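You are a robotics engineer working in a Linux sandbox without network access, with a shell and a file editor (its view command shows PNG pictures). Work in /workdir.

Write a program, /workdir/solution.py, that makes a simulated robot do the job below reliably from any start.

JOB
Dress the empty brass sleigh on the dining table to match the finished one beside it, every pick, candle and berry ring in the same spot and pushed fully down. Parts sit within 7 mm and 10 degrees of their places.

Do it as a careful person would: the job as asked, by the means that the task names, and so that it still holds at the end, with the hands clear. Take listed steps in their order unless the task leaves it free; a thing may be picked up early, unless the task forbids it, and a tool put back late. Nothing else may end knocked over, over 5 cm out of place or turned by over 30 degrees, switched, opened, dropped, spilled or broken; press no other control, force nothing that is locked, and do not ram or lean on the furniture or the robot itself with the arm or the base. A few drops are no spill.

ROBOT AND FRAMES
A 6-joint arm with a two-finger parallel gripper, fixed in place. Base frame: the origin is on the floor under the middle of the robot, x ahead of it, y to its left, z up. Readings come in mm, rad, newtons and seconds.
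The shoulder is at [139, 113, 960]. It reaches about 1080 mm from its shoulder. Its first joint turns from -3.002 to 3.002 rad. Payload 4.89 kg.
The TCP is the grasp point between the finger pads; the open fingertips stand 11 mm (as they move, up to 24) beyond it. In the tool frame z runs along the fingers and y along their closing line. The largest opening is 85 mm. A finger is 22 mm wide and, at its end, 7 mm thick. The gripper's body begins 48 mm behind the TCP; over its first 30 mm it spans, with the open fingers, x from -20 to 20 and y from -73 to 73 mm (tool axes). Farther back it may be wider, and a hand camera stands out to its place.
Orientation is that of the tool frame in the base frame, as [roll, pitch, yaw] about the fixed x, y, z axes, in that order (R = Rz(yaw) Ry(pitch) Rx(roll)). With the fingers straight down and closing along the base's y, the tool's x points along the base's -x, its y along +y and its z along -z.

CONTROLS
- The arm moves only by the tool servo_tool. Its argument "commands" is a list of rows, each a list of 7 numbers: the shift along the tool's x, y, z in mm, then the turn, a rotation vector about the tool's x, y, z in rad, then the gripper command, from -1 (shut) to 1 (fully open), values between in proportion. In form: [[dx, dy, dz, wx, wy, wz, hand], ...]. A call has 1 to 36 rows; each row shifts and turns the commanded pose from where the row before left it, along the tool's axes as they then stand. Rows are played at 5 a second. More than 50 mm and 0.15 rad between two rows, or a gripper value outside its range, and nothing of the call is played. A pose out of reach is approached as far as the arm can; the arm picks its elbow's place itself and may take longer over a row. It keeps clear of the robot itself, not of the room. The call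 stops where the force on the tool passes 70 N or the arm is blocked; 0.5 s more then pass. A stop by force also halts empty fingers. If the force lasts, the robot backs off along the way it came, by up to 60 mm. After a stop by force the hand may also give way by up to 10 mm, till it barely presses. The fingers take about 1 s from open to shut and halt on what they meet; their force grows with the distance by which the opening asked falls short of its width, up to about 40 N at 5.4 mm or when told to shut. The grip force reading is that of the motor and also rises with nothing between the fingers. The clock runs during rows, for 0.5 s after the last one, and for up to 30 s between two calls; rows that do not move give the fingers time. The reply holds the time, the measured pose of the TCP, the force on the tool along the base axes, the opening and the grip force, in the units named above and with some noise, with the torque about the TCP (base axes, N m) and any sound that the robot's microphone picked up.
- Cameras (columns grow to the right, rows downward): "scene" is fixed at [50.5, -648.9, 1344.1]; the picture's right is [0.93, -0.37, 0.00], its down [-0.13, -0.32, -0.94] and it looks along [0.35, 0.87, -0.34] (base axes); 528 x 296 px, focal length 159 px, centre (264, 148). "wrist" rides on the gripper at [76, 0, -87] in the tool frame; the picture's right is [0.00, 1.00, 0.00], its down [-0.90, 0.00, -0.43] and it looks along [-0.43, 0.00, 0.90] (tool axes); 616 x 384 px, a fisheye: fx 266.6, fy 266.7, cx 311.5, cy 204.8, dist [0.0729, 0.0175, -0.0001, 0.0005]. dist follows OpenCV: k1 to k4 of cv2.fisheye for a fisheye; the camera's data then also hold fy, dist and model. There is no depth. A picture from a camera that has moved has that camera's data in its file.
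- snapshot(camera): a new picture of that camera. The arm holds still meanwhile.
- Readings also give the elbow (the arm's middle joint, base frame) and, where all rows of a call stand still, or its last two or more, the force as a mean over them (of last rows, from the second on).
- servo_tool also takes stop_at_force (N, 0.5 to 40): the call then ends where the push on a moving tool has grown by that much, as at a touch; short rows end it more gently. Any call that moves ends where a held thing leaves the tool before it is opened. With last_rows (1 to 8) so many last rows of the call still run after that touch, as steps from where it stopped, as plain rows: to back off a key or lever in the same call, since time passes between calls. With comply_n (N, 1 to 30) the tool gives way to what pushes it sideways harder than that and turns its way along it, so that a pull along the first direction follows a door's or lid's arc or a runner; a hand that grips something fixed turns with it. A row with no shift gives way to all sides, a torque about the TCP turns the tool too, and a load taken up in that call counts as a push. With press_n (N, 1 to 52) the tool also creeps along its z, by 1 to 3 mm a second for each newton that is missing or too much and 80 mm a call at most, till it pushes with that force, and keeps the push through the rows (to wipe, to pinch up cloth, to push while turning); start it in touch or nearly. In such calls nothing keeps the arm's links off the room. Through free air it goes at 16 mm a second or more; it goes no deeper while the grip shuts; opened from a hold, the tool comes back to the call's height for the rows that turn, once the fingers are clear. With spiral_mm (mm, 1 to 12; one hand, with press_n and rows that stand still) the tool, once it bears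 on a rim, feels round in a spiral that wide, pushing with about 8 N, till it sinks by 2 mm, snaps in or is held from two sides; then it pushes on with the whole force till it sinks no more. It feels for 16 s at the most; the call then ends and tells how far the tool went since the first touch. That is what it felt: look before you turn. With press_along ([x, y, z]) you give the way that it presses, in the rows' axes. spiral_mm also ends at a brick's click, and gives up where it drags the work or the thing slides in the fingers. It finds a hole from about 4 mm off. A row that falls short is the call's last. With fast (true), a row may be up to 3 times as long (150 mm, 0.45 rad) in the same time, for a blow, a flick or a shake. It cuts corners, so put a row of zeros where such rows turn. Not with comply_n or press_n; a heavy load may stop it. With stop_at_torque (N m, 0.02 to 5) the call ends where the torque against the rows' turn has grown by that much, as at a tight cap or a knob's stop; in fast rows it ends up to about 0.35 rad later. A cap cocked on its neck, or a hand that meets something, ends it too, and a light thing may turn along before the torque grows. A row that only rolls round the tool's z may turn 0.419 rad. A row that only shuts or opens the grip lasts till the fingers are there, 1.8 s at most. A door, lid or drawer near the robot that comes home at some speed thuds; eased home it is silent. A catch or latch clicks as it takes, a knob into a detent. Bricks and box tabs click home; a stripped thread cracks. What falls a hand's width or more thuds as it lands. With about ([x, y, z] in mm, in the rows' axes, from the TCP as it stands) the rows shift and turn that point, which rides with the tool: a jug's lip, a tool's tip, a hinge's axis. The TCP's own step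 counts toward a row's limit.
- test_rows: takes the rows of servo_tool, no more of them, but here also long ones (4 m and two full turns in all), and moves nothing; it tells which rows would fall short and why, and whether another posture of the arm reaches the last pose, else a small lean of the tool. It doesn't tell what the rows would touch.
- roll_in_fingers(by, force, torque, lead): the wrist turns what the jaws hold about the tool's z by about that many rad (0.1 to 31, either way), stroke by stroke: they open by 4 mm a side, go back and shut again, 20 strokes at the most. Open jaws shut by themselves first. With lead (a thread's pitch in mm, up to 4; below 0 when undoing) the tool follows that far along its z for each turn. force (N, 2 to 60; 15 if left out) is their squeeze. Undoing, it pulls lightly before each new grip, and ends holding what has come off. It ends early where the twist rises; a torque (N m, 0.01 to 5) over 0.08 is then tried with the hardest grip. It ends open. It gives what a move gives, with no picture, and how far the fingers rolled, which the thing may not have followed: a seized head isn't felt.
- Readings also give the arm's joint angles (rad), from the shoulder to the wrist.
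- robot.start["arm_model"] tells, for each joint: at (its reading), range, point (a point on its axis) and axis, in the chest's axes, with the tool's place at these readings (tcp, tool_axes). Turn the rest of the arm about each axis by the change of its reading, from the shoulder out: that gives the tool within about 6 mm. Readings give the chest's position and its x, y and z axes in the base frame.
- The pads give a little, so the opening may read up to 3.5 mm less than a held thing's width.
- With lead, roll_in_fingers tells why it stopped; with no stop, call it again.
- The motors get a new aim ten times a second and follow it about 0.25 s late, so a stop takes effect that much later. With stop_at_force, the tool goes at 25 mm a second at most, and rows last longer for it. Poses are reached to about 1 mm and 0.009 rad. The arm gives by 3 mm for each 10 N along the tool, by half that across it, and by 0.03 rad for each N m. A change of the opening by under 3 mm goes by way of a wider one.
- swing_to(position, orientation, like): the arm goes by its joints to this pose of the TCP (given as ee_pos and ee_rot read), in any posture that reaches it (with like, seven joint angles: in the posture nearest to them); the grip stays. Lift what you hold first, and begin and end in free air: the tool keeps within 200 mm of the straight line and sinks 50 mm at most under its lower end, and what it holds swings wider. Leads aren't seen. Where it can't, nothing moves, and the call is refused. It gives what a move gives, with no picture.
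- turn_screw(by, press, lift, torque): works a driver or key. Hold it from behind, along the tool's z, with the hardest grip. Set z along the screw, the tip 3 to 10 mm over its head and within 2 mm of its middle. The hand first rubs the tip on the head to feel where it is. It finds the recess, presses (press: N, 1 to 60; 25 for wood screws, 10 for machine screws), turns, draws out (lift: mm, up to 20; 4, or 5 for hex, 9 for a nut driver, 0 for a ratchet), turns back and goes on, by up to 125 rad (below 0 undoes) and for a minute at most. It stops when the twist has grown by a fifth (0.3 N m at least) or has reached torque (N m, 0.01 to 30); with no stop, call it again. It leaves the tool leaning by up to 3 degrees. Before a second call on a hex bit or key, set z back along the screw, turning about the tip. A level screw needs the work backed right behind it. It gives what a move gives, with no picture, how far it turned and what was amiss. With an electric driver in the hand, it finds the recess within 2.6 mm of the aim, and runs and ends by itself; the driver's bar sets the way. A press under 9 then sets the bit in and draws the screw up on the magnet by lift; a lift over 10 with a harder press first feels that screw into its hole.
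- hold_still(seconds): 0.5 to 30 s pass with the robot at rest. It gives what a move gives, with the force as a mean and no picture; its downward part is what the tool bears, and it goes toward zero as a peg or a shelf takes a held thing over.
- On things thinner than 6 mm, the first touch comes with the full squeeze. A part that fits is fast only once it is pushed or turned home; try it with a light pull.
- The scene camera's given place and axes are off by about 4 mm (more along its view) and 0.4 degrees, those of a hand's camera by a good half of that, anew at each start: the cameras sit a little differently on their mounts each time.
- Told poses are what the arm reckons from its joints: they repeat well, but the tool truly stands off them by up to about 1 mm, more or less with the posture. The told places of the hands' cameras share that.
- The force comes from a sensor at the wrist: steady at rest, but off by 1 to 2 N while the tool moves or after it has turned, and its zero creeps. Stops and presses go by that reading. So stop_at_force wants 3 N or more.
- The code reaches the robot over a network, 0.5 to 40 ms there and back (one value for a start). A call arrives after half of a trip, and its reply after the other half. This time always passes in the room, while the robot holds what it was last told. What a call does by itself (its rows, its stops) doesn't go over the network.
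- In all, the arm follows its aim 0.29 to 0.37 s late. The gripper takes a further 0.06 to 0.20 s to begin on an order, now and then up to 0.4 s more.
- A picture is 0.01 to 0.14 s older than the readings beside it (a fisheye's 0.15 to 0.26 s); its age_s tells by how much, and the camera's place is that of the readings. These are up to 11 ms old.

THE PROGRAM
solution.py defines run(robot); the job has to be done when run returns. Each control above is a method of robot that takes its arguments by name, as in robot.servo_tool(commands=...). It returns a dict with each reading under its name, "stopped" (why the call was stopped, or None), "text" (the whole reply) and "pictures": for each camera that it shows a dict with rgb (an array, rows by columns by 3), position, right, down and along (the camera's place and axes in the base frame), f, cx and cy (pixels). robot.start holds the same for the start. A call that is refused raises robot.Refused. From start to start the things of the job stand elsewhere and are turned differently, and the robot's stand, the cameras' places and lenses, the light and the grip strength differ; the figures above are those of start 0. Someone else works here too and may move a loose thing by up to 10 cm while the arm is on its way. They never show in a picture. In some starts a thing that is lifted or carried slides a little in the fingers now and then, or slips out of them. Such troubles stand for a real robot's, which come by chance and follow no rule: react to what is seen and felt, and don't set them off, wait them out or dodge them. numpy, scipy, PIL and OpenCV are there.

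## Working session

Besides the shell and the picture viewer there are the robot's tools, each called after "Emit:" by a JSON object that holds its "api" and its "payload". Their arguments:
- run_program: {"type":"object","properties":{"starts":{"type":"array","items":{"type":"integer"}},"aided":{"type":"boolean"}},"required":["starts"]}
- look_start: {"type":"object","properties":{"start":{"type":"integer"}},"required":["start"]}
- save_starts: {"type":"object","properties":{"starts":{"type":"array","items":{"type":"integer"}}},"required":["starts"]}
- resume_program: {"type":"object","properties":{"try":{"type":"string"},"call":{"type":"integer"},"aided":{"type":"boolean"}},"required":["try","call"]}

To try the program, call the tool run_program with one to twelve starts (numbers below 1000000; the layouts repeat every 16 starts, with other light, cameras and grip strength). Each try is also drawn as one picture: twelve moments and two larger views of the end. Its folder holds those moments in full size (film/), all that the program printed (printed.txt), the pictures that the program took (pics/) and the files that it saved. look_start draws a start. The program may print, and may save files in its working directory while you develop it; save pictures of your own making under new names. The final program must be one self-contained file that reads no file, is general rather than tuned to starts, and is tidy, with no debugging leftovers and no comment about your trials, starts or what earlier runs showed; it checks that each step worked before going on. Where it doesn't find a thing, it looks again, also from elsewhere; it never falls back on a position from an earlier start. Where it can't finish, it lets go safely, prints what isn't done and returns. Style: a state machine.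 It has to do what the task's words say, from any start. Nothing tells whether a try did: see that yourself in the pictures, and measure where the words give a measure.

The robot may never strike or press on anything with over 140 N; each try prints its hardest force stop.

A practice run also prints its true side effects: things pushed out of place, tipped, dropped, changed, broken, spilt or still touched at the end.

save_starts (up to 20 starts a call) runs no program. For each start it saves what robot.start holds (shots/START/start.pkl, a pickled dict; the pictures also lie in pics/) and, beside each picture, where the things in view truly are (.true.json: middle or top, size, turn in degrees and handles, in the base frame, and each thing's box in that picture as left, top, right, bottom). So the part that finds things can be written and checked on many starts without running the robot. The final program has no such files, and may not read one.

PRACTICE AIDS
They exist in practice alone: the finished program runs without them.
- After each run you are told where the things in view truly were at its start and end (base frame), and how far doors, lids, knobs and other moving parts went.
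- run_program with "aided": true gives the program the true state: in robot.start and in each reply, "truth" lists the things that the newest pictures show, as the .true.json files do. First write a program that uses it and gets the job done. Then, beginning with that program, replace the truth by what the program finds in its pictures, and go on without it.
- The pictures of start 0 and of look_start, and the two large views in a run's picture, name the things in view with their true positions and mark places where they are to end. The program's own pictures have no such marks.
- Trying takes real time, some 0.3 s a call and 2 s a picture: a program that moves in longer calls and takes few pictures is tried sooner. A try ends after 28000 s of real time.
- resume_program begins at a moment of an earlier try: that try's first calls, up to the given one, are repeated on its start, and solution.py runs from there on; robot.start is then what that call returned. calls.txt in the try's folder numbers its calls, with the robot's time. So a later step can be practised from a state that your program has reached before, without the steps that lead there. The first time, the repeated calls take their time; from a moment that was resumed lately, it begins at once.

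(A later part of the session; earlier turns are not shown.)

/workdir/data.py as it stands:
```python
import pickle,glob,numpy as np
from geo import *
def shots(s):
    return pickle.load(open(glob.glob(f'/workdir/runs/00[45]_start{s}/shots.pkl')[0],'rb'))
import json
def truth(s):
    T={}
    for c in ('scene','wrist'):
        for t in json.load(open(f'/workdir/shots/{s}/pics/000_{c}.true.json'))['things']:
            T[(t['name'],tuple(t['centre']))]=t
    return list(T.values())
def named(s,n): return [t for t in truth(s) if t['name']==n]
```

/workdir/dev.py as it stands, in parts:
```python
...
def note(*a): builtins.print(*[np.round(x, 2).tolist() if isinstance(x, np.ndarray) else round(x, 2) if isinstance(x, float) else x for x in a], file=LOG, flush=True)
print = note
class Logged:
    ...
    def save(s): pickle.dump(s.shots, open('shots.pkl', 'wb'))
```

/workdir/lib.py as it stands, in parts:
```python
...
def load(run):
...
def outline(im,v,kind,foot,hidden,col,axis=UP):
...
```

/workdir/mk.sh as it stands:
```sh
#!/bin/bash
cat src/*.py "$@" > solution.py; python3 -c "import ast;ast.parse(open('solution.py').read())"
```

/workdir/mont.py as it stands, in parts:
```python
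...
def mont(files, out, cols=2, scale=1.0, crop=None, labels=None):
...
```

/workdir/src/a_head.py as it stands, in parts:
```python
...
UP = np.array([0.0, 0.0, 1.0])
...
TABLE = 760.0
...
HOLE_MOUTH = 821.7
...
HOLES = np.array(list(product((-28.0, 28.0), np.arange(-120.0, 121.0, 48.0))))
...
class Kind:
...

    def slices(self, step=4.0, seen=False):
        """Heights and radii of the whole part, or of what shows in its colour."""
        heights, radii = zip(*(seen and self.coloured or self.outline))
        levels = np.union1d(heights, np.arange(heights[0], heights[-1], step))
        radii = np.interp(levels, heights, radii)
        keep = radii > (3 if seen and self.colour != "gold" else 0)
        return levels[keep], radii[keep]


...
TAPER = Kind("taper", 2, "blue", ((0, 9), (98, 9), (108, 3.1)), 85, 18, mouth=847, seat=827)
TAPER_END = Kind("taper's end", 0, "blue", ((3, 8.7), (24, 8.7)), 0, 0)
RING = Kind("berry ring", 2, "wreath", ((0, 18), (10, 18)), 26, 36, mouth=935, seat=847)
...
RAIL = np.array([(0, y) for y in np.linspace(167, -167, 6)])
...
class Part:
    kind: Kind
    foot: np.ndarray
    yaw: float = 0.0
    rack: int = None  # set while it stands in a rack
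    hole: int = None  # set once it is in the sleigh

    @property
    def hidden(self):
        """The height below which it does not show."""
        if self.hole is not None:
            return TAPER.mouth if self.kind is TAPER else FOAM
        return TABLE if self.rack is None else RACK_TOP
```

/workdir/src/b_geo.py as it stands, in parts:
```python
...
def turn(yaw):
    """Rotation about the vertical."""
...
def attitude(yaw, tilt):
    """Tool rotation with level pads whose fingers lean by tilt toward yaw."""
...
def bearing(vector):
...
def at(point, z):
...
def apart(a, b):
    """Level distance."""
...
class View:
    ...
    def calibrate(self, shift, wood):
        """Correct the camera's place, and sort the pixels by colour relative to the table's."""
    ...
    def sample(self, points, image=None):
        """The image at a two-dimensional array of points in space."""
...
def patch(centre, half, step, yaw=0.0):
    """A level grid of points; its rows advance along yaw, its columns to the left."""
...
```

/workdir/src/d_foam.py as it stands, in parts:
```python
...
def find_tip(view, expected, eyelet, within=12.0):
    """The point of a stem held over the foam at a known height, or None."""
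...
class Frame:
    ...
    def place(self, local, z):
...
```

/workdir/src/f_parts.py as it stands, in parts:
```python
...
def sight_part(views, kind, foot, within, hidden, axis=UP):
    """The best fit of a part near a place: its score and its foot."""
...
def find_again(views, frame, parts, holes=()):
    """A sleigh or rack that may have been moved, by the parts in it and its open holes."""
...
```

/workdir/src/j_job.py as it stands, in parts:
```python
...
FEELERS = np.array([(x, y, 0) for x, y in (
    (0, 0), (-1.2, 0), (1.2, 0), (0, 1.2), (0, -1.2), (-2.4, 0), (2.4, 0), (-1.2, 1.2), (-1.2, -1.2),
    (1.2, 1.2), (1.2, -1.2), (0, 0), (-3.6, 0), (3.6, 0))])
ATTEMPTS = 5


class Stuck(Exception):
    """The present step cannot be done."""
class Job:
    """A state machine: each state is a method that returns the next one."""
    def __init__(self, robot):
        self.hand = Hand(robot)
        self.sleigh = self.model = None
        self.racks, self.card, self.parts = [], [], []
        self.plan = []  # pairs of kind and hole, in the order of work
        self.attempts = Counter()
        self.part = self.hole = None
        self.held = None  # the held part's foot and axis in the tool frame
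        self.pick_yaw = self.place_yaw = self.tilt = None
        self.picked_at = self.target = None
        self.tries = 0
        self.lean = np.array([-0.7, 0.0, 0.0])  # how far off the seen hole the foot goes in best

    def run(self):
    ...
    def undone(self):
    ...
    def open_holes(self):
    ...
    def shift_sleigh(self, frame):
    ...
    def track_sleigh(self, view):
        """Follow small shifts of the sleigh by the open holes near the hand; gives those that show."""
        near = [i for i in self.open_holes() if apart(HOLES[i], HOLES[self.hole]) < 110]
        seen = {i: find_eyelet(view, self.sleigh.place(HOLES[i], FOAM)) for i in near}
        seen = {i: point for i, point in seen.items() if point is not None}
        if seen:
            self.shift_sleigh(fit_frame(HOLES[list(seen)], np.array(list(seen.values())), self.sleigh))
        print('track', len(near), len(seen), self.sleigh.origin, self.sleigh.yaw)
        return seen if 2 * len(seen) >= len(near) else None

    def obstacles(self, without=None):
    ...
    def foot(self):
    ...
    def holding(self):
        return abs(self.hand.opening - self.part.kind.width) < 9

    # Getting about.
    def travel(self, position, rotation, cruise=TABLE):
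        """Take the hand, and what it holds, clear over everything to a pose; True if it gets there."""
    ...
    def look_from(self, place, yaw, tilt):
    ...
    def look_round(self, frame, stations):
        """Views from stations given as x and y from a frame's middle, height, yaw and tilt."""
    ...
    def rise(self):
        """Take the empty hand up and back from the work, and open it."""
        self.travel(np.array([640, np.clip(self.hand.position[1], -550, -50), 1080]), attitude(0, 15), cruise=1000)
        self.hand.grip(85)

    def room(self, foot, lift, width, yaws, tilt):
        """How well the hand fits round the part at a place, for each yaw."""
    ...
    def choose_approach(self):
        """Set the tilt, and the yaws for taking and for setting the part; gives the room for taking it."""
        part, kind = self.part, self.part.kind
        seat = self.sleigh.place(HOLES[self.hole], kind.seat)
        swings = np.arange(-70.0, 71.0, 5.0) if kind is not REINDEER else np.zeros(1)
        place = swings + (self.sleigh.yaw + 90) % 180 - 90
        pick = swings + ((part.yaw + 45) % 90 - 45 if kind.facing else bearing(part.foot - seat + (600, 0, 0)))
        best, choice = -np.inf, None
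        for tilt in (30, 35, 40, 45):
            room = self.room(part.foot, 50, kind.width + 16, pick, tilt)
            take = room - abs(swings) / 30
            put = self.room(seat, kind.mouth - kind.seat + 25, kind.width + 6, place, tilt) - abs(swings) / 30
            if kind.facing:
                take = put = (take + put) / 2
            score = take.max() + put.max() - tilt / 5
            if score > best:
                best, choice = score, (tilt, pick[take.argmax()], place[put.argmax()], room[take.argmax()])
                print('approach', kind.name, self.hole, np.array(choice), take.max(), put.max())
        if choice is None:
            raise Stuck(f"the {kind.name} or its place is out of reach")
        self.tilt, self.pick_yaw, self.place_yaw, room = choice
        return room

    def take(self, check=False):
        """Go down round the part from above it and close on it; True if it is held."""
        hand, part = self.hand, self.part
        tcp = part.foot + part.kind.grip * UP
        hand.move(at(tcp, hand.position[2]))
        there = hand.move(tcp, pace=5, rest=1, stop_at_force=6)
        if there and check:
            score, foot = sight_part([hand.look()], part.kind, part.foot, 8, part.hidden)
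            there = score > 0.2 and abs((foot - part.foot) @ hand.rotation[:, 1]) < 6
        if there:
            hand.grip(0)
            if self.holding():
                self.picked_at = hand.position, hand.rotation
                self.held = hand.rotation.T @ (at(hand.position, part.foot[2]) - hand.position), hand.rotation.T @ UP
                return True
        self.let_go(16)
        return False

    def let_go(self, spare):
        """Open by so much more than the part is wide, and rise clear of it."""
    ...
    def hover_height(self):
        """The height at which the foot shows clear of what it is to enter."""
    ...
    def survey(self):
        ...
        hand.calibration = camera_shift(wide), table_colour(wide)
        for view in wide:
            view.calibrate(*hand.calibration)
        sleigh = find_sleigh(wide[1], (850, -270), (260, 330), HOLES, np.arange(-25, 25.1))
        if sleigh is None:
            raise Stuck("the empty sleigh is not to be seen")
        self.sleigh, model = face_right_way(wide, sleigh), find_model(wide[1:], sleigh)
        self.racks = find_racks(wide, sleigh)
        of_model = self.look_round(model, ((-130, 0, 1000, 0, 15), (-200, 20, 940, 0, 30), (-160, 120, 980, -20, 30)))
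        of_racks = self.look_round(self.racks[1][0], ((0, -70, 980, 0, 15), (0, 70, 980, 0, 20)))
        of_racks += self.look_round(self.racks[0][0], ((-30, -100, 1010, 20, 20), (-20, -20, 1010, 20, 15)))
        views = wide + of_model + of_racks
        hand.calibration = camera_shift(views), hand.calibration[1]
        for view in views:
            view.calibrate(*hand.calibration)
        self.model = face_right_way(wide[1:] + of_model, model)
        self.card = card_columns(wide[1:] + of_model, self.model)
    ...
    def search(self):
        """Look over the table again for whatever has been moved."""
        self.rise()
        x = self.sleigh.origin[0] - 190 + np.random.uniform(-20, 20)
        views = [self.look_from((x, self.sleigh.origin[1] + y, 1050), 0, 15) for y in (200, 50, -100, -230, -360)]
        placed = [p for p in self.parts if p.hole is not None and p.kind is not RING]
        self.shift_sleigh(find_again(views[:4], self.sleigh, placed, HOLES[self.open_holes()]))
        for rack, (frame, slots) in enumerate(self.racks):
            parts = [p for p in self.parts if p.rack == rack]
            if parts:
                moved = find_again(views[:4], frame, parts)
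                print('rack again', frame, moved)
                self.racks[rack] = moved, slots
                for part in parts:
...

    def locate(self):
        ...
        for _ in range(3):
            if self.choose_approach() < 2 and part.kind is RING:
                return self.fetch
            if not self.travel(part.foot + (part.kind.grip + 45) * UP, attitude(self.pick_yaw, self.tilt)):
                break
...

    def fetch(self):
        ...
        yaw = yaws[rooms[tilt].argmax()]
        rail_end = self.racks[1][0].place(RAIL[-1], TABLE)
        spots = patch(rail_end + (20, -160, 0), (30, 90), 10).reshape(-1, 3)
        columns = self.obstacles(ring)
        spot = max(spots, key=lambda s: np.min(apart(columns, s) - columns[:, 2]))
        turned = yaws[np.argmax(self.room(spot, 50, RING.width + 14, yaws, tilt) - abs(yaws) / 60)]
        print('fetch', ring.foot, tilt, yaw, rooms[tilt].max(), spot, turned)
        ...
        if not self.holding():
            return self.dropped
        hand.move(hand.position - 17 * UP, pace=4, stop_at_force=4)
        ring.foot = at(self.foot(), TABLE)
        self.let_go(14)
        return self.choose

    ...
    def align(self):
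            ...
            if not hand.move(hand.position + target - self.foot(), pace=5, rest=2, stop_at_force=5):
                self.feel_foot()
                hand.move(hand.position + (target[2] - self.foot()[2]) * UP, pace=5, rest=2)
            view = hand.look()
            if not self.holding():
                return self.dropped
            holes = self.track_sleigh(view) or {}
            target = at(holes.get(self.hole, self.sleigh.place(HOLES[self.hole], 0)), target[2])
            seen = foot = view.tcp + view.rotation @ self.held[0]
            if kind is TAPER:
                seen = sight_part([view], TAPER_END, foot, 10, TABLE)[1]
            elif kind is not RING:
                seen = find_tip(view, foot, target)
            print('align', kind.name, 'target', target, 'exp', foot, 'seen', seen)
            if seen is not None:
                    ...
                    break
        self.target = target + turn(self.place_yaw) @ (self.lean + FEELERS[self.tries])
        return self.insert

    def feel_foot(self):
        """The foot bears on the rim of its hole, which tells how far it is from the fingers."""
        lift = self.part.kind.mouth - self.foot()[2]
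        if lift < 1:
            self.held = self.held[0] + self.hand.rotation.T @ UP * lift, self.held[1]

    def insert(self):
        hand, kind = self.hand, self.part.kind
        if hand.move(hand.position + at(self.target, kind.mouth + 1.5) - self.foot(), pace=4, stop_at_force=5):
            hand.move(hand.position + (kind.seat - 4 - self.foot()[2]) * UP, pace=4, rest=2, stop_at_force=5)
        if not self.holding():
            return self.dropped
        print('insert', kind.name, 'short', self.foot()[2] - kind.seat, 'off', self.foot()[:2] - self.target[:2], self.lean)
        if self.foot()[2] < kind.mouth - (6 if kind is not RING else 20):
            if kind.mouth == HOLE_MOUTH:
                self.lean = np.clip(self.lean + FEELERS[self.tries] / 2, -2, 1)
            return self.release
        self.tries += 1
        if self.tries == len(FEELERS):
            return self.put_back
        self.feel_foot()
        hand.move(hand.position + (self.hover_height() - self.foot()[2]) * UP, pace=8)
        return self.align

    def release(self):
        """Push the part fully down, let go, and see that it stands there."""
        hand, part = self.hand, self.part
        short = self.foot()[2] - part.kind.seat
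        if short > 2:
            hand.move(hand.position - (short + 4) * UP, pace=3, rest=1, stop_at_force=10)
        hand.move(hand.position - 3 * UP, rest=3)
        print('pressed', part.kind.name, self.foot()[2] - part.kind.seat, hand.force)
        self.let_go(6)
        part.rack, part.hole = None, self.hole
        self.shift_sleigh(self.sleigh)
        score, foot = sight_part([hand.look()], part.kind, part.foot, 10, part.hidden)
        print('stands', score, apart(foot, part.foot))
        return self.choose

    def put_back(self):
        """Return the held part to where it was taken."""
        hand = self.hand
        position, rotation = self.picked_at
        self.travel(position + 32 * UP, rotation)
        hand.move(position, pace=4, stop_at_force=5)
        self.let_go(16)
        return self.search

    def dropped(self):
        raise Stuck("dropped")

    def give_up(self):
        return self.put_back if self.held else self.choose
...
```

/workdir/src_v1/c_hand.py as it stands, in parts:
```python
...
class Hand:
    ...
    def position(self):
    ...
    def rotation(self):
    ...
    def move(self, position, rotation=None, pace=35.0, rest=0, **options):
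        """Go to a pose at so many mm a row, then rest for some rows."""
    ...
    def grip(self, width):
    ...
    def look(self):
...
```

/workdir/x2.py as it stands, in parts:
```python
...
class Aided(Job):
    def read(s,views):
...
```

```bash
cd /workdir && cat runs/01[12]_*/log.txt | grep "^insert" | sed -e 's/insert //' -e 's/ off.*//' | awk '{s=$NF; $NF=""; $(NF-1)=""; a[$0]=a[$0]" "sprintf("%.0f",s)} END{for(k in a) print k":"a[k]}'; grep -h "^pressed" runs/01[12]_*/log.txt | awk '{for(i=1;i<=NF;i++) if($i ~ /^-?[0-9]/){ if($i>2||$i<-2.5) print; break}}'; awk '/approach blue ball/{f=1} f{print}' runs/012_start12/log.txt | grep -E "^(align|insert|pressed|stands)" | head -12;  grep -E "^(align|insert|pressed|stands)" runs/012_start8/log.txt | head -8
```

```text
reindeer  : -1 -1 -1 -1 -1 -0 -1
cone short -0.7 F [1.27,  : 4
reindeer short -0.91 F [0.28,  : 3
fir short 0.29 F [-1.33,  : 5
fir short 0.09 F [-1.06,  : 5
taper short 0.5 F [-0.27,  : 7
gold ball short -0.7 F [0.88,  : 5
fir short 0.08 F [-0.36,  : 5
berry spike short 0.19 F [-0.65,  : 7
taper short -0.01 F [-1.51,  : 6
candle cup short -0.8 F [3.46,  : 2
fir short 0.09 F [0.06,  : 1
gold ball short -0.5 F [-0.39,  : 5
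fir short 24.39 F [0.26,  : 0
blue ball short -0.41 F [0.3,  : 1
taper short 1.89 F [-0.06,  : 1
berry spike short 0.39 F [-0.1,  : 0
berry ring short 0.2 F [0.35,  : 5
taper short 0.2 F [-0.29,  : 5
gold ball  : -1 -0 -1 -1 4 -1 -0 -1
taper short 0.19 F [-1.05,  : 6
poinsettia short 0.3 F [-0.48,  : 0
blue ball short -0.8 F [-4.39,  : 5
cone short -0.8 F [-0.88,  : 0
berry spike short 0.09 F [0.17,  : 0
candle cup short -0.9 F [-0.23,  : 4
poinsettia short 0.6 F [-0.39,  : 0
poinsettia short 0.5 F [0.05,  : 1
berry ring short 0.1 F [-0.27,  : 4
poinsettia short 23.9 F [0.56,  : 0
poinsettia short 20.9 F [0.27,  : 0
taper short 0.2 F [-0.1,  : 5
poinsettia short 0.39 F [0.58,  : 1
fir  : 0 0 0 1 0 -0 0 0 0 0 1 0 1 1
berry ring  : 0 -0 -0 -0 -0 0 -0 -0 0 0 -0 -0 10 0
berry ring short -0.4 F [-0.43,  : 2
taper short 0.59 F [-1.16,  : 6
cone short 0.09 F [0.14,  : 0
berry spike short 24.17 F [-0.18,  : -0
berry ring short -0.2 F [-0.16,  : 4
candle cup short -0.59 F [-0.44,  : 1
poinsettia short 23.69 F [0.11,  : -0
poinsettia short 23.98 F [0.32,  : 1
candle cup short -1.2 F [-1.48,  : 6
fir short 0.29 F [-0.65,  : 4
berry ring short -0.7 F [0.32,  : -1
taper short 0.2 F [-0.2,  : 7
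poinsettia short 21.8 F [0.44,  : 0
cone short 24.3 F [-0.72,  : 0
cone short 22.3 F [-0.27,  : 0
berry spike short -0.09 F [-0.53,  : 7
candle cup short -0.52 F [0.42,  : 0
candle cup short -0.6 F [-0.81,  : 4
taper short 0.69 F [-0.86,  : 6
poinsettia short 10.3 F [-0.21,  : 0
poinsettia short 24.1 F [0.59,  : 1
berry spike short -0.3 F [-0.38,  : 5
berry ring short -0.1 F [-0.25,  : 6
cone short -0.8 F [0.55,  : 0
berry spike short 0.49 F [-1.05,  : 5
taper  : 0 0 0 0 1 1 0 0 -0 0 0 0 0 -0 0 0
berry spike short 0.08 F [-1.47,  : 6
blue ball short 3.2 F [0.09,  : -3
poinsettia short 26.0 F [-0.23,  : 1
fir short 23.89 F [0.26,  : -0
taper short 0.3 F [0.16,  : 0
taper short 0.29 F [-0.74,  : 6
candle cup short -0.7 F [-0.25,  : 1
poinsettia short 27.2 F [0.52,  : 1
fir short 0.28 F [-0.49,  : 7
berry spike short 24.49 F [-0.11,  : 1
berry ring short -0.2 F [0.65,  : 5
candle cup short -0.5 F [-0.56,  : 5
blue ball short 23.3 F [-0.06,  : -0
fir short 0.49 F [-0.1,  : 6
berry ring short -0.1 F [-0.26,  : 5
reindeer short -0.63 F [0.19,  : 1
reindeer short 25.89 F [-0.18,  : 1
berry spike short 24.08 F [0.04,  : -0
gold ball short -0.7 F [-2.16,  : 1
reindeer short -0.8 F [-0.43,  : 5
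poinsettia  : 0 0 1 0 1 25 -0 0 3 0 -0 0 0 0 0 -0 0
berry ring short 0.1 F [-0.23,  : 5
blue ball short 5.62 F [-0.52,  : -2
fir short 23.98 F [-0.45,  : 0
fir short -0.22 F [0.0,  : 5
berry spike short 0.68 F [-0.27,  : 6
fir short 25.78 F [0.23,  : 2
candle cup short -1.0 F [0.6,  : 4
cone  : -1 23 3 -1 -1 -1 -1 -1 -1
berry spike short 0.08 F [-0.82,  : 7
poinsettia short 0.39 F [0.0,  : 0
reindeer short 21.3 F [-0.26,  : 0
berry ring short 0.1 F [0.57,  : 0
candle cup short 26.8 F [-0.23,  : 1
candle cup short 20.5 F [-0.92,  : 1
blue ball short -0.41 F [-0.62,  : 1
fir short 0.18 F [0.77,  : 1
candle cup short -0.8 F [-0.55,  : 4
poinsettia short -0.51 F [2.87,  : 5
fir short -0.42 F [-0.17,  : 5
berry spike short 0.28 F [-1.12,  : 7
blue ball short -0.59 F [-0.46,  : 1
berry ring short 0.2 F [-0.73,  : 5
taper short 0.2 F [-0.31,  : 6
poinsettia short 23.5 F [0.14,  : 0
berry spike short 0.29 F [0.66,  : 1
candle cup short -0.4 F [-0.82,  : 5
candle cup short -0.5 F [-0.21,  : 4
gold ball short -0.4 F [-0.82,  : 6
gold ball short -0.2 F [0.08,  : 0
taper short 0.5 F [-0.41,  : 1
reindeer short -0.51 F [1.17,  : 1
berry ring short 0.3 F [-0.01,  : 0
blue ball short -0.7 F [0.8,  : 2
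taper short 0.5 F [-0.02,  : 1
candle cup  : 26 -0 -1 -1 -1 -1 -0 -1 -1 -1 -1 -1 -1 -1 -0 29 -0 -1
taper short 0.6 F [-1.55,  : 2
poinsettia short 0.3 F [0.03,  : 0
poinsettia short 0.3 F [-0.16,  : 0
reindeer short -0.91 F [-0.85,  : 5
candle cup short -1.0 F [0.06,  : 0
poinsettia short -0.41 F [0.74,  : 0
taper short 0.5 F [-0.39,  : 0
reindeer short -0.41 F [-0.06,  : 5
berry spike short 0.18 F [0.18,  : 1
poinsettia short 23.39 F [1.1,  : 1
cone short -0.6 F [0.22,  : 0
blue ball  : 19 19 19 19 19 19 19 19 19 19 19 19 19 19 -1 21 21 -3 -1 -1 -1 3 -1
berry spike  : 0 0 0 0 0 0 0 0 0 0 -0 0 0 0 1 2
candle cup short -0.3 F [-0.85,  : 1
candle cup short -0.5 F [0.87,  : 4
poinsettia short 0.09 F [-0.6,  : 1
candle cup short -0.91 F [-0.66,  : 5
cone short -0.6 F [-1.08,  : 6
poinsettia short 4.69 F [0.96,  : -1
blue ball short 5.8 F [0.15,  : -4
fir short 0.21 F [0.14,  : -1
poinsettia short 0.2 F [-0.07,  : 1
gold ball short -0.6 F [-0.51,  : 5
fir short 0.59 F [0.03,  : 5
berry ring short 0.2 F [0.78,  : 3
pressed blue ball 3.8 [-2.78, 2.52, 2.33]
pressed blue ball -3.2 [0.17, 1.5, 6.39]
pressed poinsettia 2.3 [-0.02, 0.55, 5.17]
pressed berry ring 8.2 [3.83, -0.36, 3.83]
align blue ball target [804.77, -166.16, 831.86] exp [805.52, -165.6, 831.74] seen [803.39, -167.1, 831.74]
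insert blue ball short 21.0 off [-0.16, 0.74] [-0.7, 0.0, 0.0]
align blue ball target [804.63, -166.24, 832.05] exp [805.74, -165.7, 831.91] seen [805.46, -166.05, 831.91]
insert blue ball short 20.9 off [0.06, -0.7] [-0.7, 0.0, 0.0]
align blue ball target [805.02, -166.0, 832.09] exp [805.16, -165.53, 832.93] seen [805.16, -165.53, 832.93]
insert blue ball short -3.1 off [0.23, 0.83] [-0.7, 0.0, 0.0]
pressed blue ball -3.2 [0.17, 1.5, 6.39]
stands 0.93 1.58
align gold ball target [817.85, -309.44, 831.93] exp [819.34, -308.57, 832.44] seen [819.21, -308.76, 832.44]
insert gold ball short -0.7 off [-0.05, 0.34] [-0.1, 0.0, 0.0]
pressed gold ball -0.8 [-1.03, 0.82, 6.02]
stands 0.73 1.8
align candle cup target [928.57, -291.89, 831.65] exp [929.25, -291.93, 831.55] seen [924.92, -291.64, 831.55]
align candle cup target [928.89, -291.74, 831.65] exp [928.76, -292.17, 832.0] seen [926.5, -291.79, 832.0]
insert candle cup short 28.8 off [-0.05, 0.24] [-0.7, 0.0, 0.0]
align candle cup target [928.99, -291.85, 832.64] exp [929.08, -292.27, 833.37] seen [934.02, -292.82, 833.37]
align candle cup target [929.14, -291.97, 832.64] exp [929.2, -292.29, 833.46] seen [929.65, -292.32, 833.46]
insert candle cup short -0.31 off [0.85, 0.3] [-0.7, 0.0, 0.0]
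pressed candle cup -0.31 [0.16, 0.72, 4.78]
stands 0.82 1.0
```

```bash
cd /workdir && cat > t24.py <<'E'
from lib import *
import sys
for run in sys.argv[1:]:
    S,V,cal=load(run); out=[]
    for i,d in enumerate(S):
        if d['tag'].startswith('align') and d['truth'] and 950<V[i].tcp[2]<985 and 30<d['opening']<40:
            v=V[i].calibrate(*cal)
            T=[t for t in d['truth'] if t['name']=='berry ring' and t['centre'][2]>900]
            if not T: continue
            t=T[0]; f=np.array([*t['centre'][:2],t['centre'][2]-5]); e=v.tcp-26*UP
            s,p=sight_part([v],RING,e,12,TABLE); R=turn(bearing(v.rotation[:,2]))
            tp=[t for t in d['truth'] if t['name']=='short taper' and apart(t['centre'],f)<20]
            out.append(f"{i} s{s:.2f} true{np.round((f-e)@R,1).tolist()} seen{np.round((p-e)@R,1)[:2].tolist()} vsTaper{np.round((f-tp[0]['centre'])@R,0)[:2].tolist() if tp else ''}")
    print(run,*out)
E
python3 t24.py $(ls runs | grep -E "^01[12]"); python3 - <<'E'
import json,glob
T=json.load(open(glob.glob('/workdir/shots/3/pics/*scene*.true.json')[0])) if glob.glob('/workdir/shots/3/pics/*scene*.true.json') else None
import re
for s in range(16):
    f=glob.glob(f'/workdir/shots/{s}/**/*scene*.true.json',recursive=True)
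    if not f: continue
    T=json.load(open(f[0])); T=T['things'] if isinstance(T,dict) else T
    if s==0: print(sorted({t['name'] for t in T}))
    print(s,[(t['name'][:9],t.get('centre') or t.get('top'),t['size'],t.get('yaw')) for t in T if re.search('table|card|rail',t['name'])])
E
```

```text
011_start0 33 s0.75 true[-2.9, -0.2, -0.1] seen[-1.0, -1.5] vsTaper[-3.0, -2.0] 38 s0.79 true[-3.2, 0.2, -0.4] seen[-1.0, -1.5] vsTaper[-3.0, -3.0]
011_start1 35 s0.78 true[-4.5, -1.9, -0.2] seen[-3.0, -1.1] vsTaper[-4.0, -1.0]
011_start2 33 s0.77 true[-4.6, -0.2, -0.3] seen[-1.1, -0.4] vsTaper[-2.0, 0.0] 38 s0.73 true[-4.3, -0.3, -0.8] seen[-1.6, -0.8] vsTaper[-2.0, -2.0]
011_start3
011_start4 44 s0.76 true[-3.2, 0.4, -1.1] seen[-3.0, -0.1] vsTaper[-3.0, -1.0]
011_start5 39 s0.78 true[-3.2, 1.3, -0.3] seen[-3.6, 0.2] vsTaper[-4.0, 0.0]
011_start6 35 s0.79 true[-2.8, -1.2, 0.4] seen[0.0, 0.0] vsTaper[-2.0, -1.0] 40 s0.79 true[-3.1, -1.2, -0.4] seen[-2.1, -0.8] vsTaper[-2.0, -1.0]
011_start7 34 s0.79 true[-3.9, 1.5, -0.5] seen[-1.0, 0.1] vsTaper[-3.0, 0.0]
012_start10 41 s0.80 true[-1.2, 0.4, 0.3] seen[0.0, 0.0] vsTaper[-2.0, -2.0]
012_start11 38 s0.74 true[-4.7, 1.4, -0.4] seen[-2.9, -1.3] vsTaper[-3.0, -2.0]
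012_start12 45 s0.73 true[-4.0, 0.3, -0.4] seen[-2.5, 0.2] vsTaper[0.0, 0.0]
012_start13
012_start14 38 s0.79 true[-2.1, 0.0, 0.3] seen[-1.0, -0.5] vsTaper[-1.0, 0.0]
012_start3 33 s0.80 true[-1.5, -0.9, 0.2] seen[0.0, 0.0] vsTaper[-2.0, -1.0]
012_start7 33 s0.78 true[-3.4, 1.2, -1.0] seen[-1.5, 0.6] vsTaper[-2.0, 0.0] 38 s0.75 true[-3.7, 1.1, -0.9] seen[-3.0, -0.2] vsTaper[-1.0, 0.0]
012_start8 42 s0.75 true[-4.4, 0.8, -0.0] seen[-1.0, -0.5] vsTaper[-3.0, -1.0]
['ball pick', 'berry ring', 'berry spike', 'brass sleigh', 'candle cup', 'cone pick', 'poinsettia pick', 'reindeer pick', 'short taper', 'snowy fir pick']
0 []
1 []
2 []
3 []
4 []
5 []
6 []
7 []
8 []
9 []
10 []
11 []
12 []
13 []
14 []
15 []
```

```bash
cd /workdir && cat > t25.py <<'E'
from lib import *
ims=[]
for run in ['012_start13','012_start11','012_start7','011_start1']:
    S,V,cal=load(run); V=[v.calibrate(*cal) for v in V[:10]]
    P=patch(np.array([750,-300,TABLE]),(300,620),2)
    w=[1/(1+(apart(P,v.origin+(60,0,0))/100)**6)*v.sample(P,v.colours['free']) +1e-9 for v in V[:3]]
    im=sum(v.sample(P)*k[...,None] for v,k in zip(V,w))/sum(w)[...,None]
    im=np.ascontiguousarray(im[::-1,::-1,::-1].astype(np.uint8))
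    for x in range(500,1001,100): cv2.putText(im,str(x),(0,(1050-x)//2),0,.4,(0,255,0),1); cv2.line(im,(0,(1050-x)//2),(40,(1050-x)//2),(0,255,0))
    for y in range(-800,301,200): cv2.putText(im,str(y),((320-y)//2,295),0,.4,(0,255,0),1)
    ims.append(im)
mont(ims,'v/a.png',2,1.3)
E
python3 t25.py
```

```text
(no output)
```

View /workdir/v/a.png

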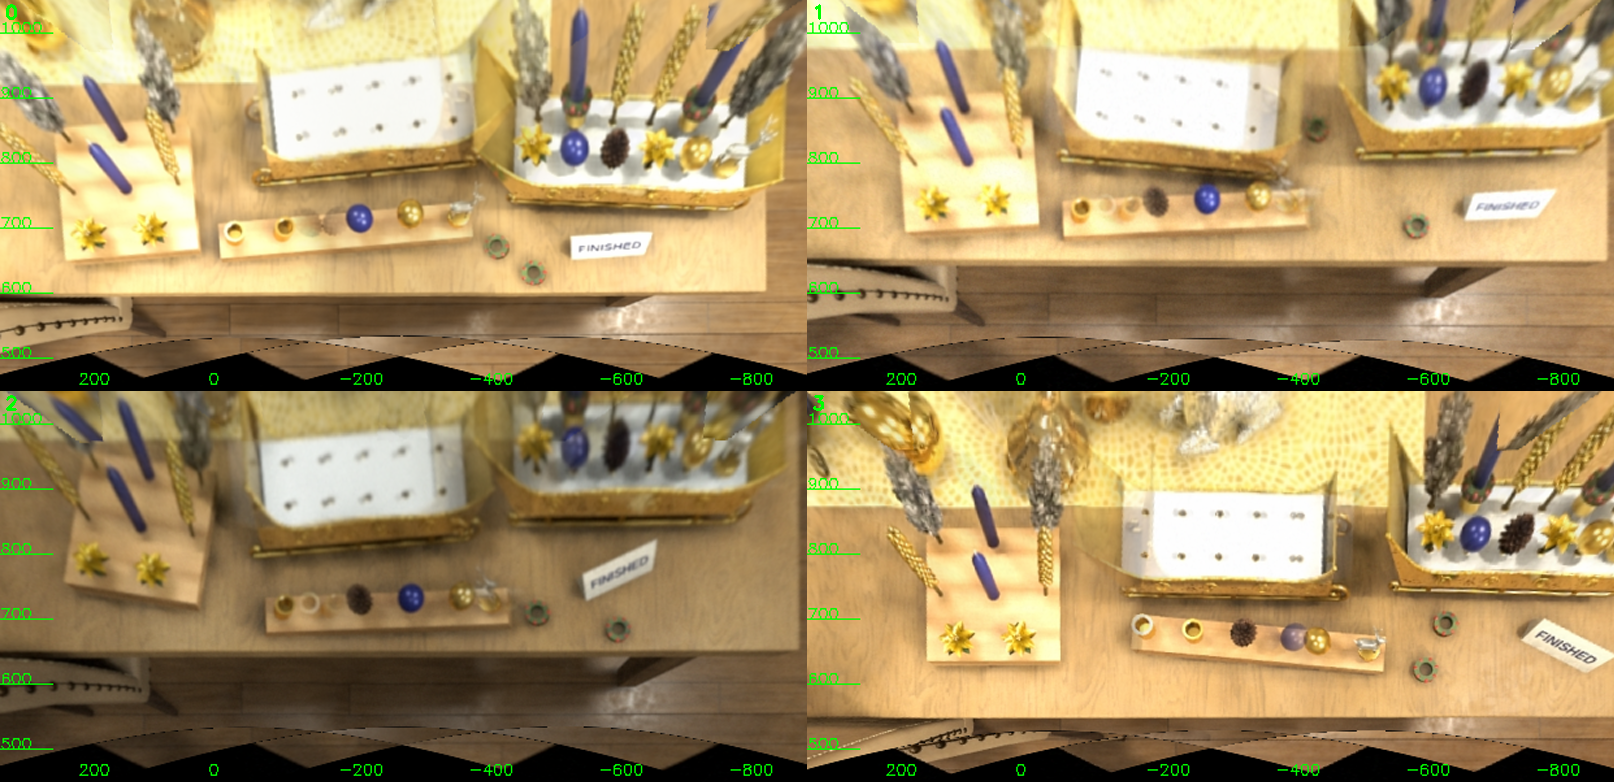

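```bash
cd /workdir && rm -rf src_v2 && cp -r src src_v2 && python3 - <<'E'
import re
p='src/j_job.py'; s=open(p).read()
def rep(a,b,n=1):
    global s
    assert s.count(a)>=1,a
    s=s.replace(a,b) if n==0 else s.replace(a,b,n)
rep('''    (0, 0), (-1.2, 0), (1.2, 0), (0, 1.2), (0, -1.2), (-2.4, 0), (2.4, 0), (-1.2, 1.2), (-1.2, -1.2),
    (1.2, 1.2), (1.2, -1.2), (0, 0), (-3.6, 0), (3.6, 0))])''','''    (0, 0), (0, 0), (-1.2, 0), (1.2, 0), (0, 1.2), (0, -1.2), (-2.4, 0), (2.4, 0), (-1.2, 1.2), (-1.2, -1.2),
    (1.2, 1.2), (1.2, -1.2), (0, 0), (-3.6, 0), (3.6, 0), (0, 2.4), (0, -2.4))])''')
rep("        return seen if 2 * len(seen) >= len(near) else None\n","        return seen\n")
rep("        return abs(self.hand.opening - self.part.kind.width) < 9\n","        return self.hand.opening > 9\n")
rep('''        """Take the empty hand up and back from the work, and open it."""
        self.travel(np.array([640, np.clip(self.hand.position[1], -550, -50), 1080]), attitude(0, 15), cruise=1000)
        self.hand.grip(85)
''','''        """Take the hand up and back from the work, and open it if it is empty."""
        hand = self.hand
        self.travel(np.array([640, np.clip(hand.position[1], -550, -50), 1100]), attitude(0, 15), cruise=1000)
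        if not self.held:
            hand.grip(85)
''')
rep("room = self.room(part.foot, 50, kind.width + 16, pick, tilt)","room = self.room(part.foot, kind.hover - kind.grip + 5, kind.width + 16, pick, tilt)")
rep("part.foot + (part.kind.grip + 45) * UP","part.foot + part.kind.hover * UP",0)
rep('''            if self.holding():
                self.picked_at''','''            if self.holding() and (not check or abs(hand.opening - part.kind.width) < 9):
                self.picked_at''')
rep('''                self.picked_at = hand.position, hand.rotation
''','')
rep("        self.picked_at = self.target = None\n        self.tries = 0\n","        self.target = None\n        self.tries = 0\n        self.felt = False  # whether a touch has told the height of the held part's foot\n")
# search
rep('''        x = self.sleigh.origin[0] - 190 + np.random.uniform(-20, 20)
        views = [self.look_from((x, self.sleigh.origin[1] + y, 1050), 0, 15) for y in (200, 50, -100, -230, -360)]
''','''        x, z = np.random.uniform(-210, -170), 1050 + (self.part.kind.grip if self.held else 0)
        views = self.look_round(self.sleigh, [(x, y, z, 0, 15) for y in (200, 50, -100, -230, -360)])
''')
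rep('''        self.shift_sleigh(find_again(views[:4], self.sleigh, placed, HOLES[self.open_holes()]))
''','''        self.shift_sleigh(find_again(views[:4], self.sleigh, placed, HOLES[self.open_holes()]))
        if self.held:
            return self.carry
''')
rep("if self.choose_approach() < 2 and part.kind is RING:","if self.choose_approach() < 1 and part.kind is RING:")
rep('''        rail_end = self.racks[1][0].place(RAIL[-1], TABLE)
        spots = patch(rail_end + (20, -160, 0), (30, 90), 10).reshape(-1, 3)
        columns = self.obstacles(ring)
        spot = max(spots, key=lambda s: np.min(apart(columns, s) - columns[:, 2]))
''','''        spot = self.open_spot()
''')
rep('''    def take(self, check=False):''','''    def open_spot(self):
        """The place on the table beyond the rail's end where a ring has the most room."""
        spots = patch(self.racks[1][0].place(RAIL[-1], TABLE) + (10, -180, 0), (40, 130), 10).reshape(-1, 3)
        columns = self.obstacles(self.part)
        free = np.array([np.min(apart(columns, spot) - columns[:, 2]) for spot in spots])
        yaws = np.arange(-40.0, 41.0, 10.0)
        return max(spots[np.argsort(-free)[:40]],
                   key=lambda spot: round(self.room(spot, 50, RING.width + 16, yaws, 30).max()))

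    def take(self, check=False):''')
rep('''            return self.dropped
        return self.carry
''','''            return self.dropped
        self.tries, self.felt = 0, False
        return self.carry
''')
rep('''        self.tries = 0
        return self.put_back if self.track_sleigh(self.hand.look()) is None else self.align
''','''        if self.track_sleigh(self.hand.look()) or self.tries:
            return self.align
        self.tries += 1
        return self.search
''')
rep('''                self.feel_foot()
                hand.move(hand.position + (target[2] - self.foot()[2]) * UP, pace=5, rest=2)
''','''                self.feel_foot()
''')
rep("holes = self.track_sleigh(view) or {}","holes = self.track_sleigh(view)")
rep('''            if kind is TAPER:
                seen = sight_part([view], TAPER_END, foot, 10, TABLE)[1]
            elif kind is not RING:
                seen = find_tip(view, foot, target)
''','''            if kind.mouth == HOLE_MOUTH:
                seen = find_tip(view, foot, target, 15)
            else:
                seen = sight_part([view], TAPER_END if kind is TAPER else RING, foot, 15, TABLE)[1]
''')
rep("(self.lean + FEELERS[self.tries])\n","(self.lean + FEELERS[self.tries] * (1 if kind.mouth == HOLE_MOUTH else 2))\n")
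a=s.index("    def feel_foot(self):"); b=s.index("    def release(self):")
s=s[:a]+'''    def feel_foot(self):
        """The foot bears on the rim of its hole, which tells how far it is from the fingers. Rise off it."""
        hand = self.hand
        self.held = self.held[0] + hand.rotation.T @ UP * (self.part.kind.mouth - self.foot()[2]), self.held[1]
        hand.move(hand.position + (self.hover_height() - self.foot()[2]) * UP, pace=5, rest=2)

    def set_down(self, target, mouth, seat):
        """Lower the foot over a place till it meets something; gives how deep below the mouth it gets."""
        hand = self.hand
        if hand.move(hand.position + at(target, mouth + 1.5) - self.foot(), pace=4, stop_at_force=5):
            hand.move(hand.position + (seat - 9 - self.foot()[2]) * UP, pace=4, rest=2, stop_at_force=5)
        return mouth - self.foot()[2]

    def insert(self):
        """Lower the part into its hole. It may have slid up in the fingers, so a shallow stop proves nothing."""
        hand, kind = self.hand, self.part.kind
        depth = self.set_down(self.target, kind.mouth, kind.seat)
        if not self.holding():
            return self.dropped
        print('insert', kind.name, 'short', self.foot()[2] - kind.seat, 'off', self.foot()[:2] - self.target[:2], self.lean)
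        if depth > (20 if kind is RING else 7 if self.felt else 12):
            if kind.mouth == HOLE_MOUTH:
                self.lean = np.clip(self.lean + FEELERS[self.tries] / 2, -2, 1)
            return self.release
        self.tries += 1
        if self.tries == len(FEELERS):
            raise Stuck(f"the {kind.name} does not go in")
        hand.move(hand.position + (max(depth, 0) + self.hover_height() - kind.mouth) * UP, pace=8)
        if kind is not RING and abs(depth) > 1.5 and not self.felt:
            return self.probe
        return self.align

    def probe(self):
        """Touch down beside the hole, to feel how far the foot is from the fingers."""
        hand, kind = self.hand, self.part.kind
        beside = self.target - 9 * turn(self.place_yaw)[:, 0] * np.sign(kind.mouth - self.stopped_at)
        hand.move(hand.position + at(beside - self.foot(), 0))
        depth = self.set_down(beside, kind.mouth, kind.mouth - 5)
        print('probe', depth)
        self.feel_foot()
        self.felt = True
        return self.align

'''+s[b:]
s=s.replace('''        beside = self.target - 9 * turn(self.place_yaw)[:, 0] * np.sign(kind.mouth - self.stopped_at)
''','''        beside = self.target - 9 * turn(self.place_yaw)[:, 0]
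''')
s=s.replace('''        hand.move(hand.position + (max(depth, 0) + self.hover_height() - kind.mouth) * UP, pace=8)
        if kind is not RING and abs(depth) > 1.5 and not self.felt:
            return self.probe
        return self.align
''','''        if depth < 1 and kind is not RING:
            self.feel_foot()
            self.felt = True
        else:
            hand.move(hand.position + (max(depth, 0) + self.hover_height() - kind.mouth) * UP, pace=8)
        return self.probe if depth >= 1 and kind is not RING else self.align
''')
a=s.index("    def put_back(self):"); b=s.index("    def dropped(self):")
s=s[:a]+'''    def put_back(self):
        """Return the held part to where it was taken, and let go of it once it is down."""
        hand, part = self.hand, self.part
        rotation, mouth = attitude(self.pick_yaw, self.tilt), part.hidden
        self.travel(at(part.foot, mouth + 12) - rotation @ self.held[0], rotation)
        for feeler in 1.5 * FEELERS[1:]:
            if self.set_down(part.foot + feeler, mouth, part.foot[2]) > 12 or part.rack is None:
                break
            hand.move(hand.position + 8 * UP, pace=8)
        self.let_go(16)
        return self.choose

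'''+s[b:]
open(p,'w').write(s)
p='src/a_head.py'; s=open(p).read()
rep('''    def slices(self''','''    @property
    def hover(self):
        """A height for the TCP at which the fingers are clear of it."""
        return max(self.grip + 45, self.outline[-1][0] + 35)

    def slices(self''')
open(p,'w').write(s)
E
sed -n '/def align/,/def release/p' src/j_job.py
```

```text
    def align(self):
        """Hover just over the hole, and see where the foot truly is."""
        hand, kind = self.hand, self.part.kind
        target = self.sleigh.place(HOLES[self.hole], self.hover_height())
        for _ in range(4):
            if not hand.move(hand.position + target - self.foot(), pace=5, rest=2, stop_at_force=5):
                self.feel_foot()
            view = hand.look()
            if not self.holding():
                return self.dropped
            holes = self.track_sleigh(view)
            target = at(holes.get(self.hole, self.sleigh.place(HOLES[self.hole], 0)), target[2])
            seen = foot = view.tcp + view.rotation @ self.held[0]
            if kind.mouth == HOLE_MOUTH:
                seen = find_tip(view, foot, target, 15)
            else:
                seen = sight_part([view], TAPER_END if kind is TAPER else RING, foot, 15, TABLE)[1]
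            print('align', kind.name, 'target', target, 'exp', foot, 'seen', seen)
            if seen is not None:
                self.held = view.rotation.T @ (seen - view.tcp), self.held[1]
                if apart(seen, target) < 2.5:
                    break
        self.target = target + turn(self.place_yaw) @ (self.lean + FEELERS[self.tries] * (1 if kind.mouth == HOLE_MOUTH else 2))
        return self.insert

    def feel_foot(self):
        """The foot bears on the rim of its hole, which tells how far it is from the fingers. Rise off it."""
        hand = self.hand
        self.held = self.held[0] + hand.rotation.T @ UP * (self.part.kind.mouth - self.foot()[2]), self.held[1]
        hand.move(hand.position + (self.hover_height() - self.foot()[2]) * UP, pace=5, rest=2)

    def set_down(self, target, mouth, seat):
        """Lower the foot over a place till it meets something; gives how deep below the mouth it gets."""
        hand = self.hand
        if hand.move(hand.position + at(target, mouth + 1.5) - self.foot(), pace=4, stop_at_force=5):
            hand.move(hand.position + (seat - 9 - self.foot()[2]) * UP, pace=4, rest=2, stop_at_force=5)
        return mouth - self.foot()[2]

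    def insert(self):
        """Lower the part into its hole. It may have slid up in the fingers, so a shallow stop proves nothing."""
        hand, kind = self.hand, self.part.kind
        depth = self.set_down(self.target, kind.mouth, kind.seat)
        if not self.holding():
            return self.dropped
        print('insert', kind.name, 'short', self.foot()[2] - kind.seat, 'off', self.foot()[:2] - self.target[:2], self.lean)
        if depth > (20 if kind is RING else 7 if self.felt else 12):
            if kind.mouth == HOLE_MOUTH:
                self.lean = np.clip(self.lean + FEELERS[self.tries] / 2, -2, 1)
            return self.release
        self.tries += 1
        if self.tries == len(FEELERS):
            raise Stuck(f"the {kind.name} does not go in")
        if depth < 1 and kind is not RING:
            self.feel_foot()
            self.felt = True
        else:
            hand.move(hand.position + (max(depth, 0) + self.hover_height() - kind.mouth) * UP, pace=8)
        return self.probe if depth >= 1 and kind is not RING else self.align

    def probe(self):
        """Touch down beside the hole, to feel how far the foot is from the fingers."""
        hand, kind = self.hand, self.part.kind
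        beside = self.target - 9 * turn(self.place_yaw)[:, 0]
        hand.move(hand.position + at(beside - self.foot(), 0))
        depth = self.set_down(beside, kind.mouth, kind.mouth - 5)
        print('probe', depth)
        self.feel_foot()
        self.felt = True
        return self.align

    def release(self):
```

```bash
cd /workdir && python3 - <<'E'
p='src/j_job.py'; s=open(p).read()
def rep(a,b,n=1):
    global s
    assert s.count(a)>=1,a
    s=s.replace(a,b) if n==0 else s.replace(a,b,n)
rep('''            if kind.mouth == HOLE_MOUTH:
                seen = find_tip(view, foot, target, 15)
            else:
                seen = sight_part([view], TAPER_END if kind is TAPER else RING, foot, 15, TABLE)[1]
''','''            if kind.mouth == HOLE_MOUTH:
                seen = find_tip(view, foot, target, 15)
            else:
                score, seen = sight_part([view], TAPER_END if kind is TAPER else RING, foot, 15, TABLE)
                seen = seen if score > 0.3 else None
''')
rep("            seen = foot = view.tcp","            foot = view.tcp")
rep('''        self.rise()
        self.hand.look()
''','''        self.rise()
        views = self.look_round(self.sleigh, CLOSE_LOOKS)
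        for part in self.parts:
            if part.hole is not None:
                score, foot = sight_part(views, part.kind, part.foot, 10, part.hidden)
                print('final', part.kind.name, score, apart(foot, part.foot))
''')
rep("self.look_round(model, ((-130, 0, 1000, 0, 15), (-200, 20, 940, 0, 30), (-160, 120, 980, -20, 30)))","self.look_round(model, CLOSE_LOOKS)")
rep("ATTEMPTS = 5\n","ATTEMPTS = 5\nCLOSE_LOOKS = ((-130, 0, 1000, 0, 15), (-200, 20, 940, 0, 30), (-160, 120, 980, -20, 30))\n")
open(p,'w').write(s)
E
cat > x3.py <<'E'
class Abort(Exception): pass
class Dev(Job):
    def dropped(s):
        note('DROPPED',s.part.kind.name); h=s.hand; h.look(); s.held=None; s.rise()
        for y in (-50,-300,-550): s.look_from((660,y,1060),0,15); note(h.robot.truth)
        raise Abort('dropped')
    def search(s):
        note('SEARCH'); s.events.append('search:'+(s.part.kind.name if s.part else '')); return Job.search(s)
    def fetch(s):
        s.events.append('fetch'); return Job.fetch(s)
    def probe(s):
        s.events.append('probe'); return Job.probe(s)
    def give_up(s):
        s.events.append('give_up'); return Job.give_up(s)
def run(robot):
    r=Logged(robot); j=Dev(r); j.events=[]
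    try: j.run(); builtins.print('done',[(k.name,h) for k,h in j.undone()],j.events)
    except Exception as e:
        import traceback; note(traceback.format_exc()); builtins.print('FAILED',repr(e),j.part and j.part.kind.name,len(j.undone()),j.events)
    r.save()
E
./mk.sh dev.py x3.py
```

```text
(no output)
```

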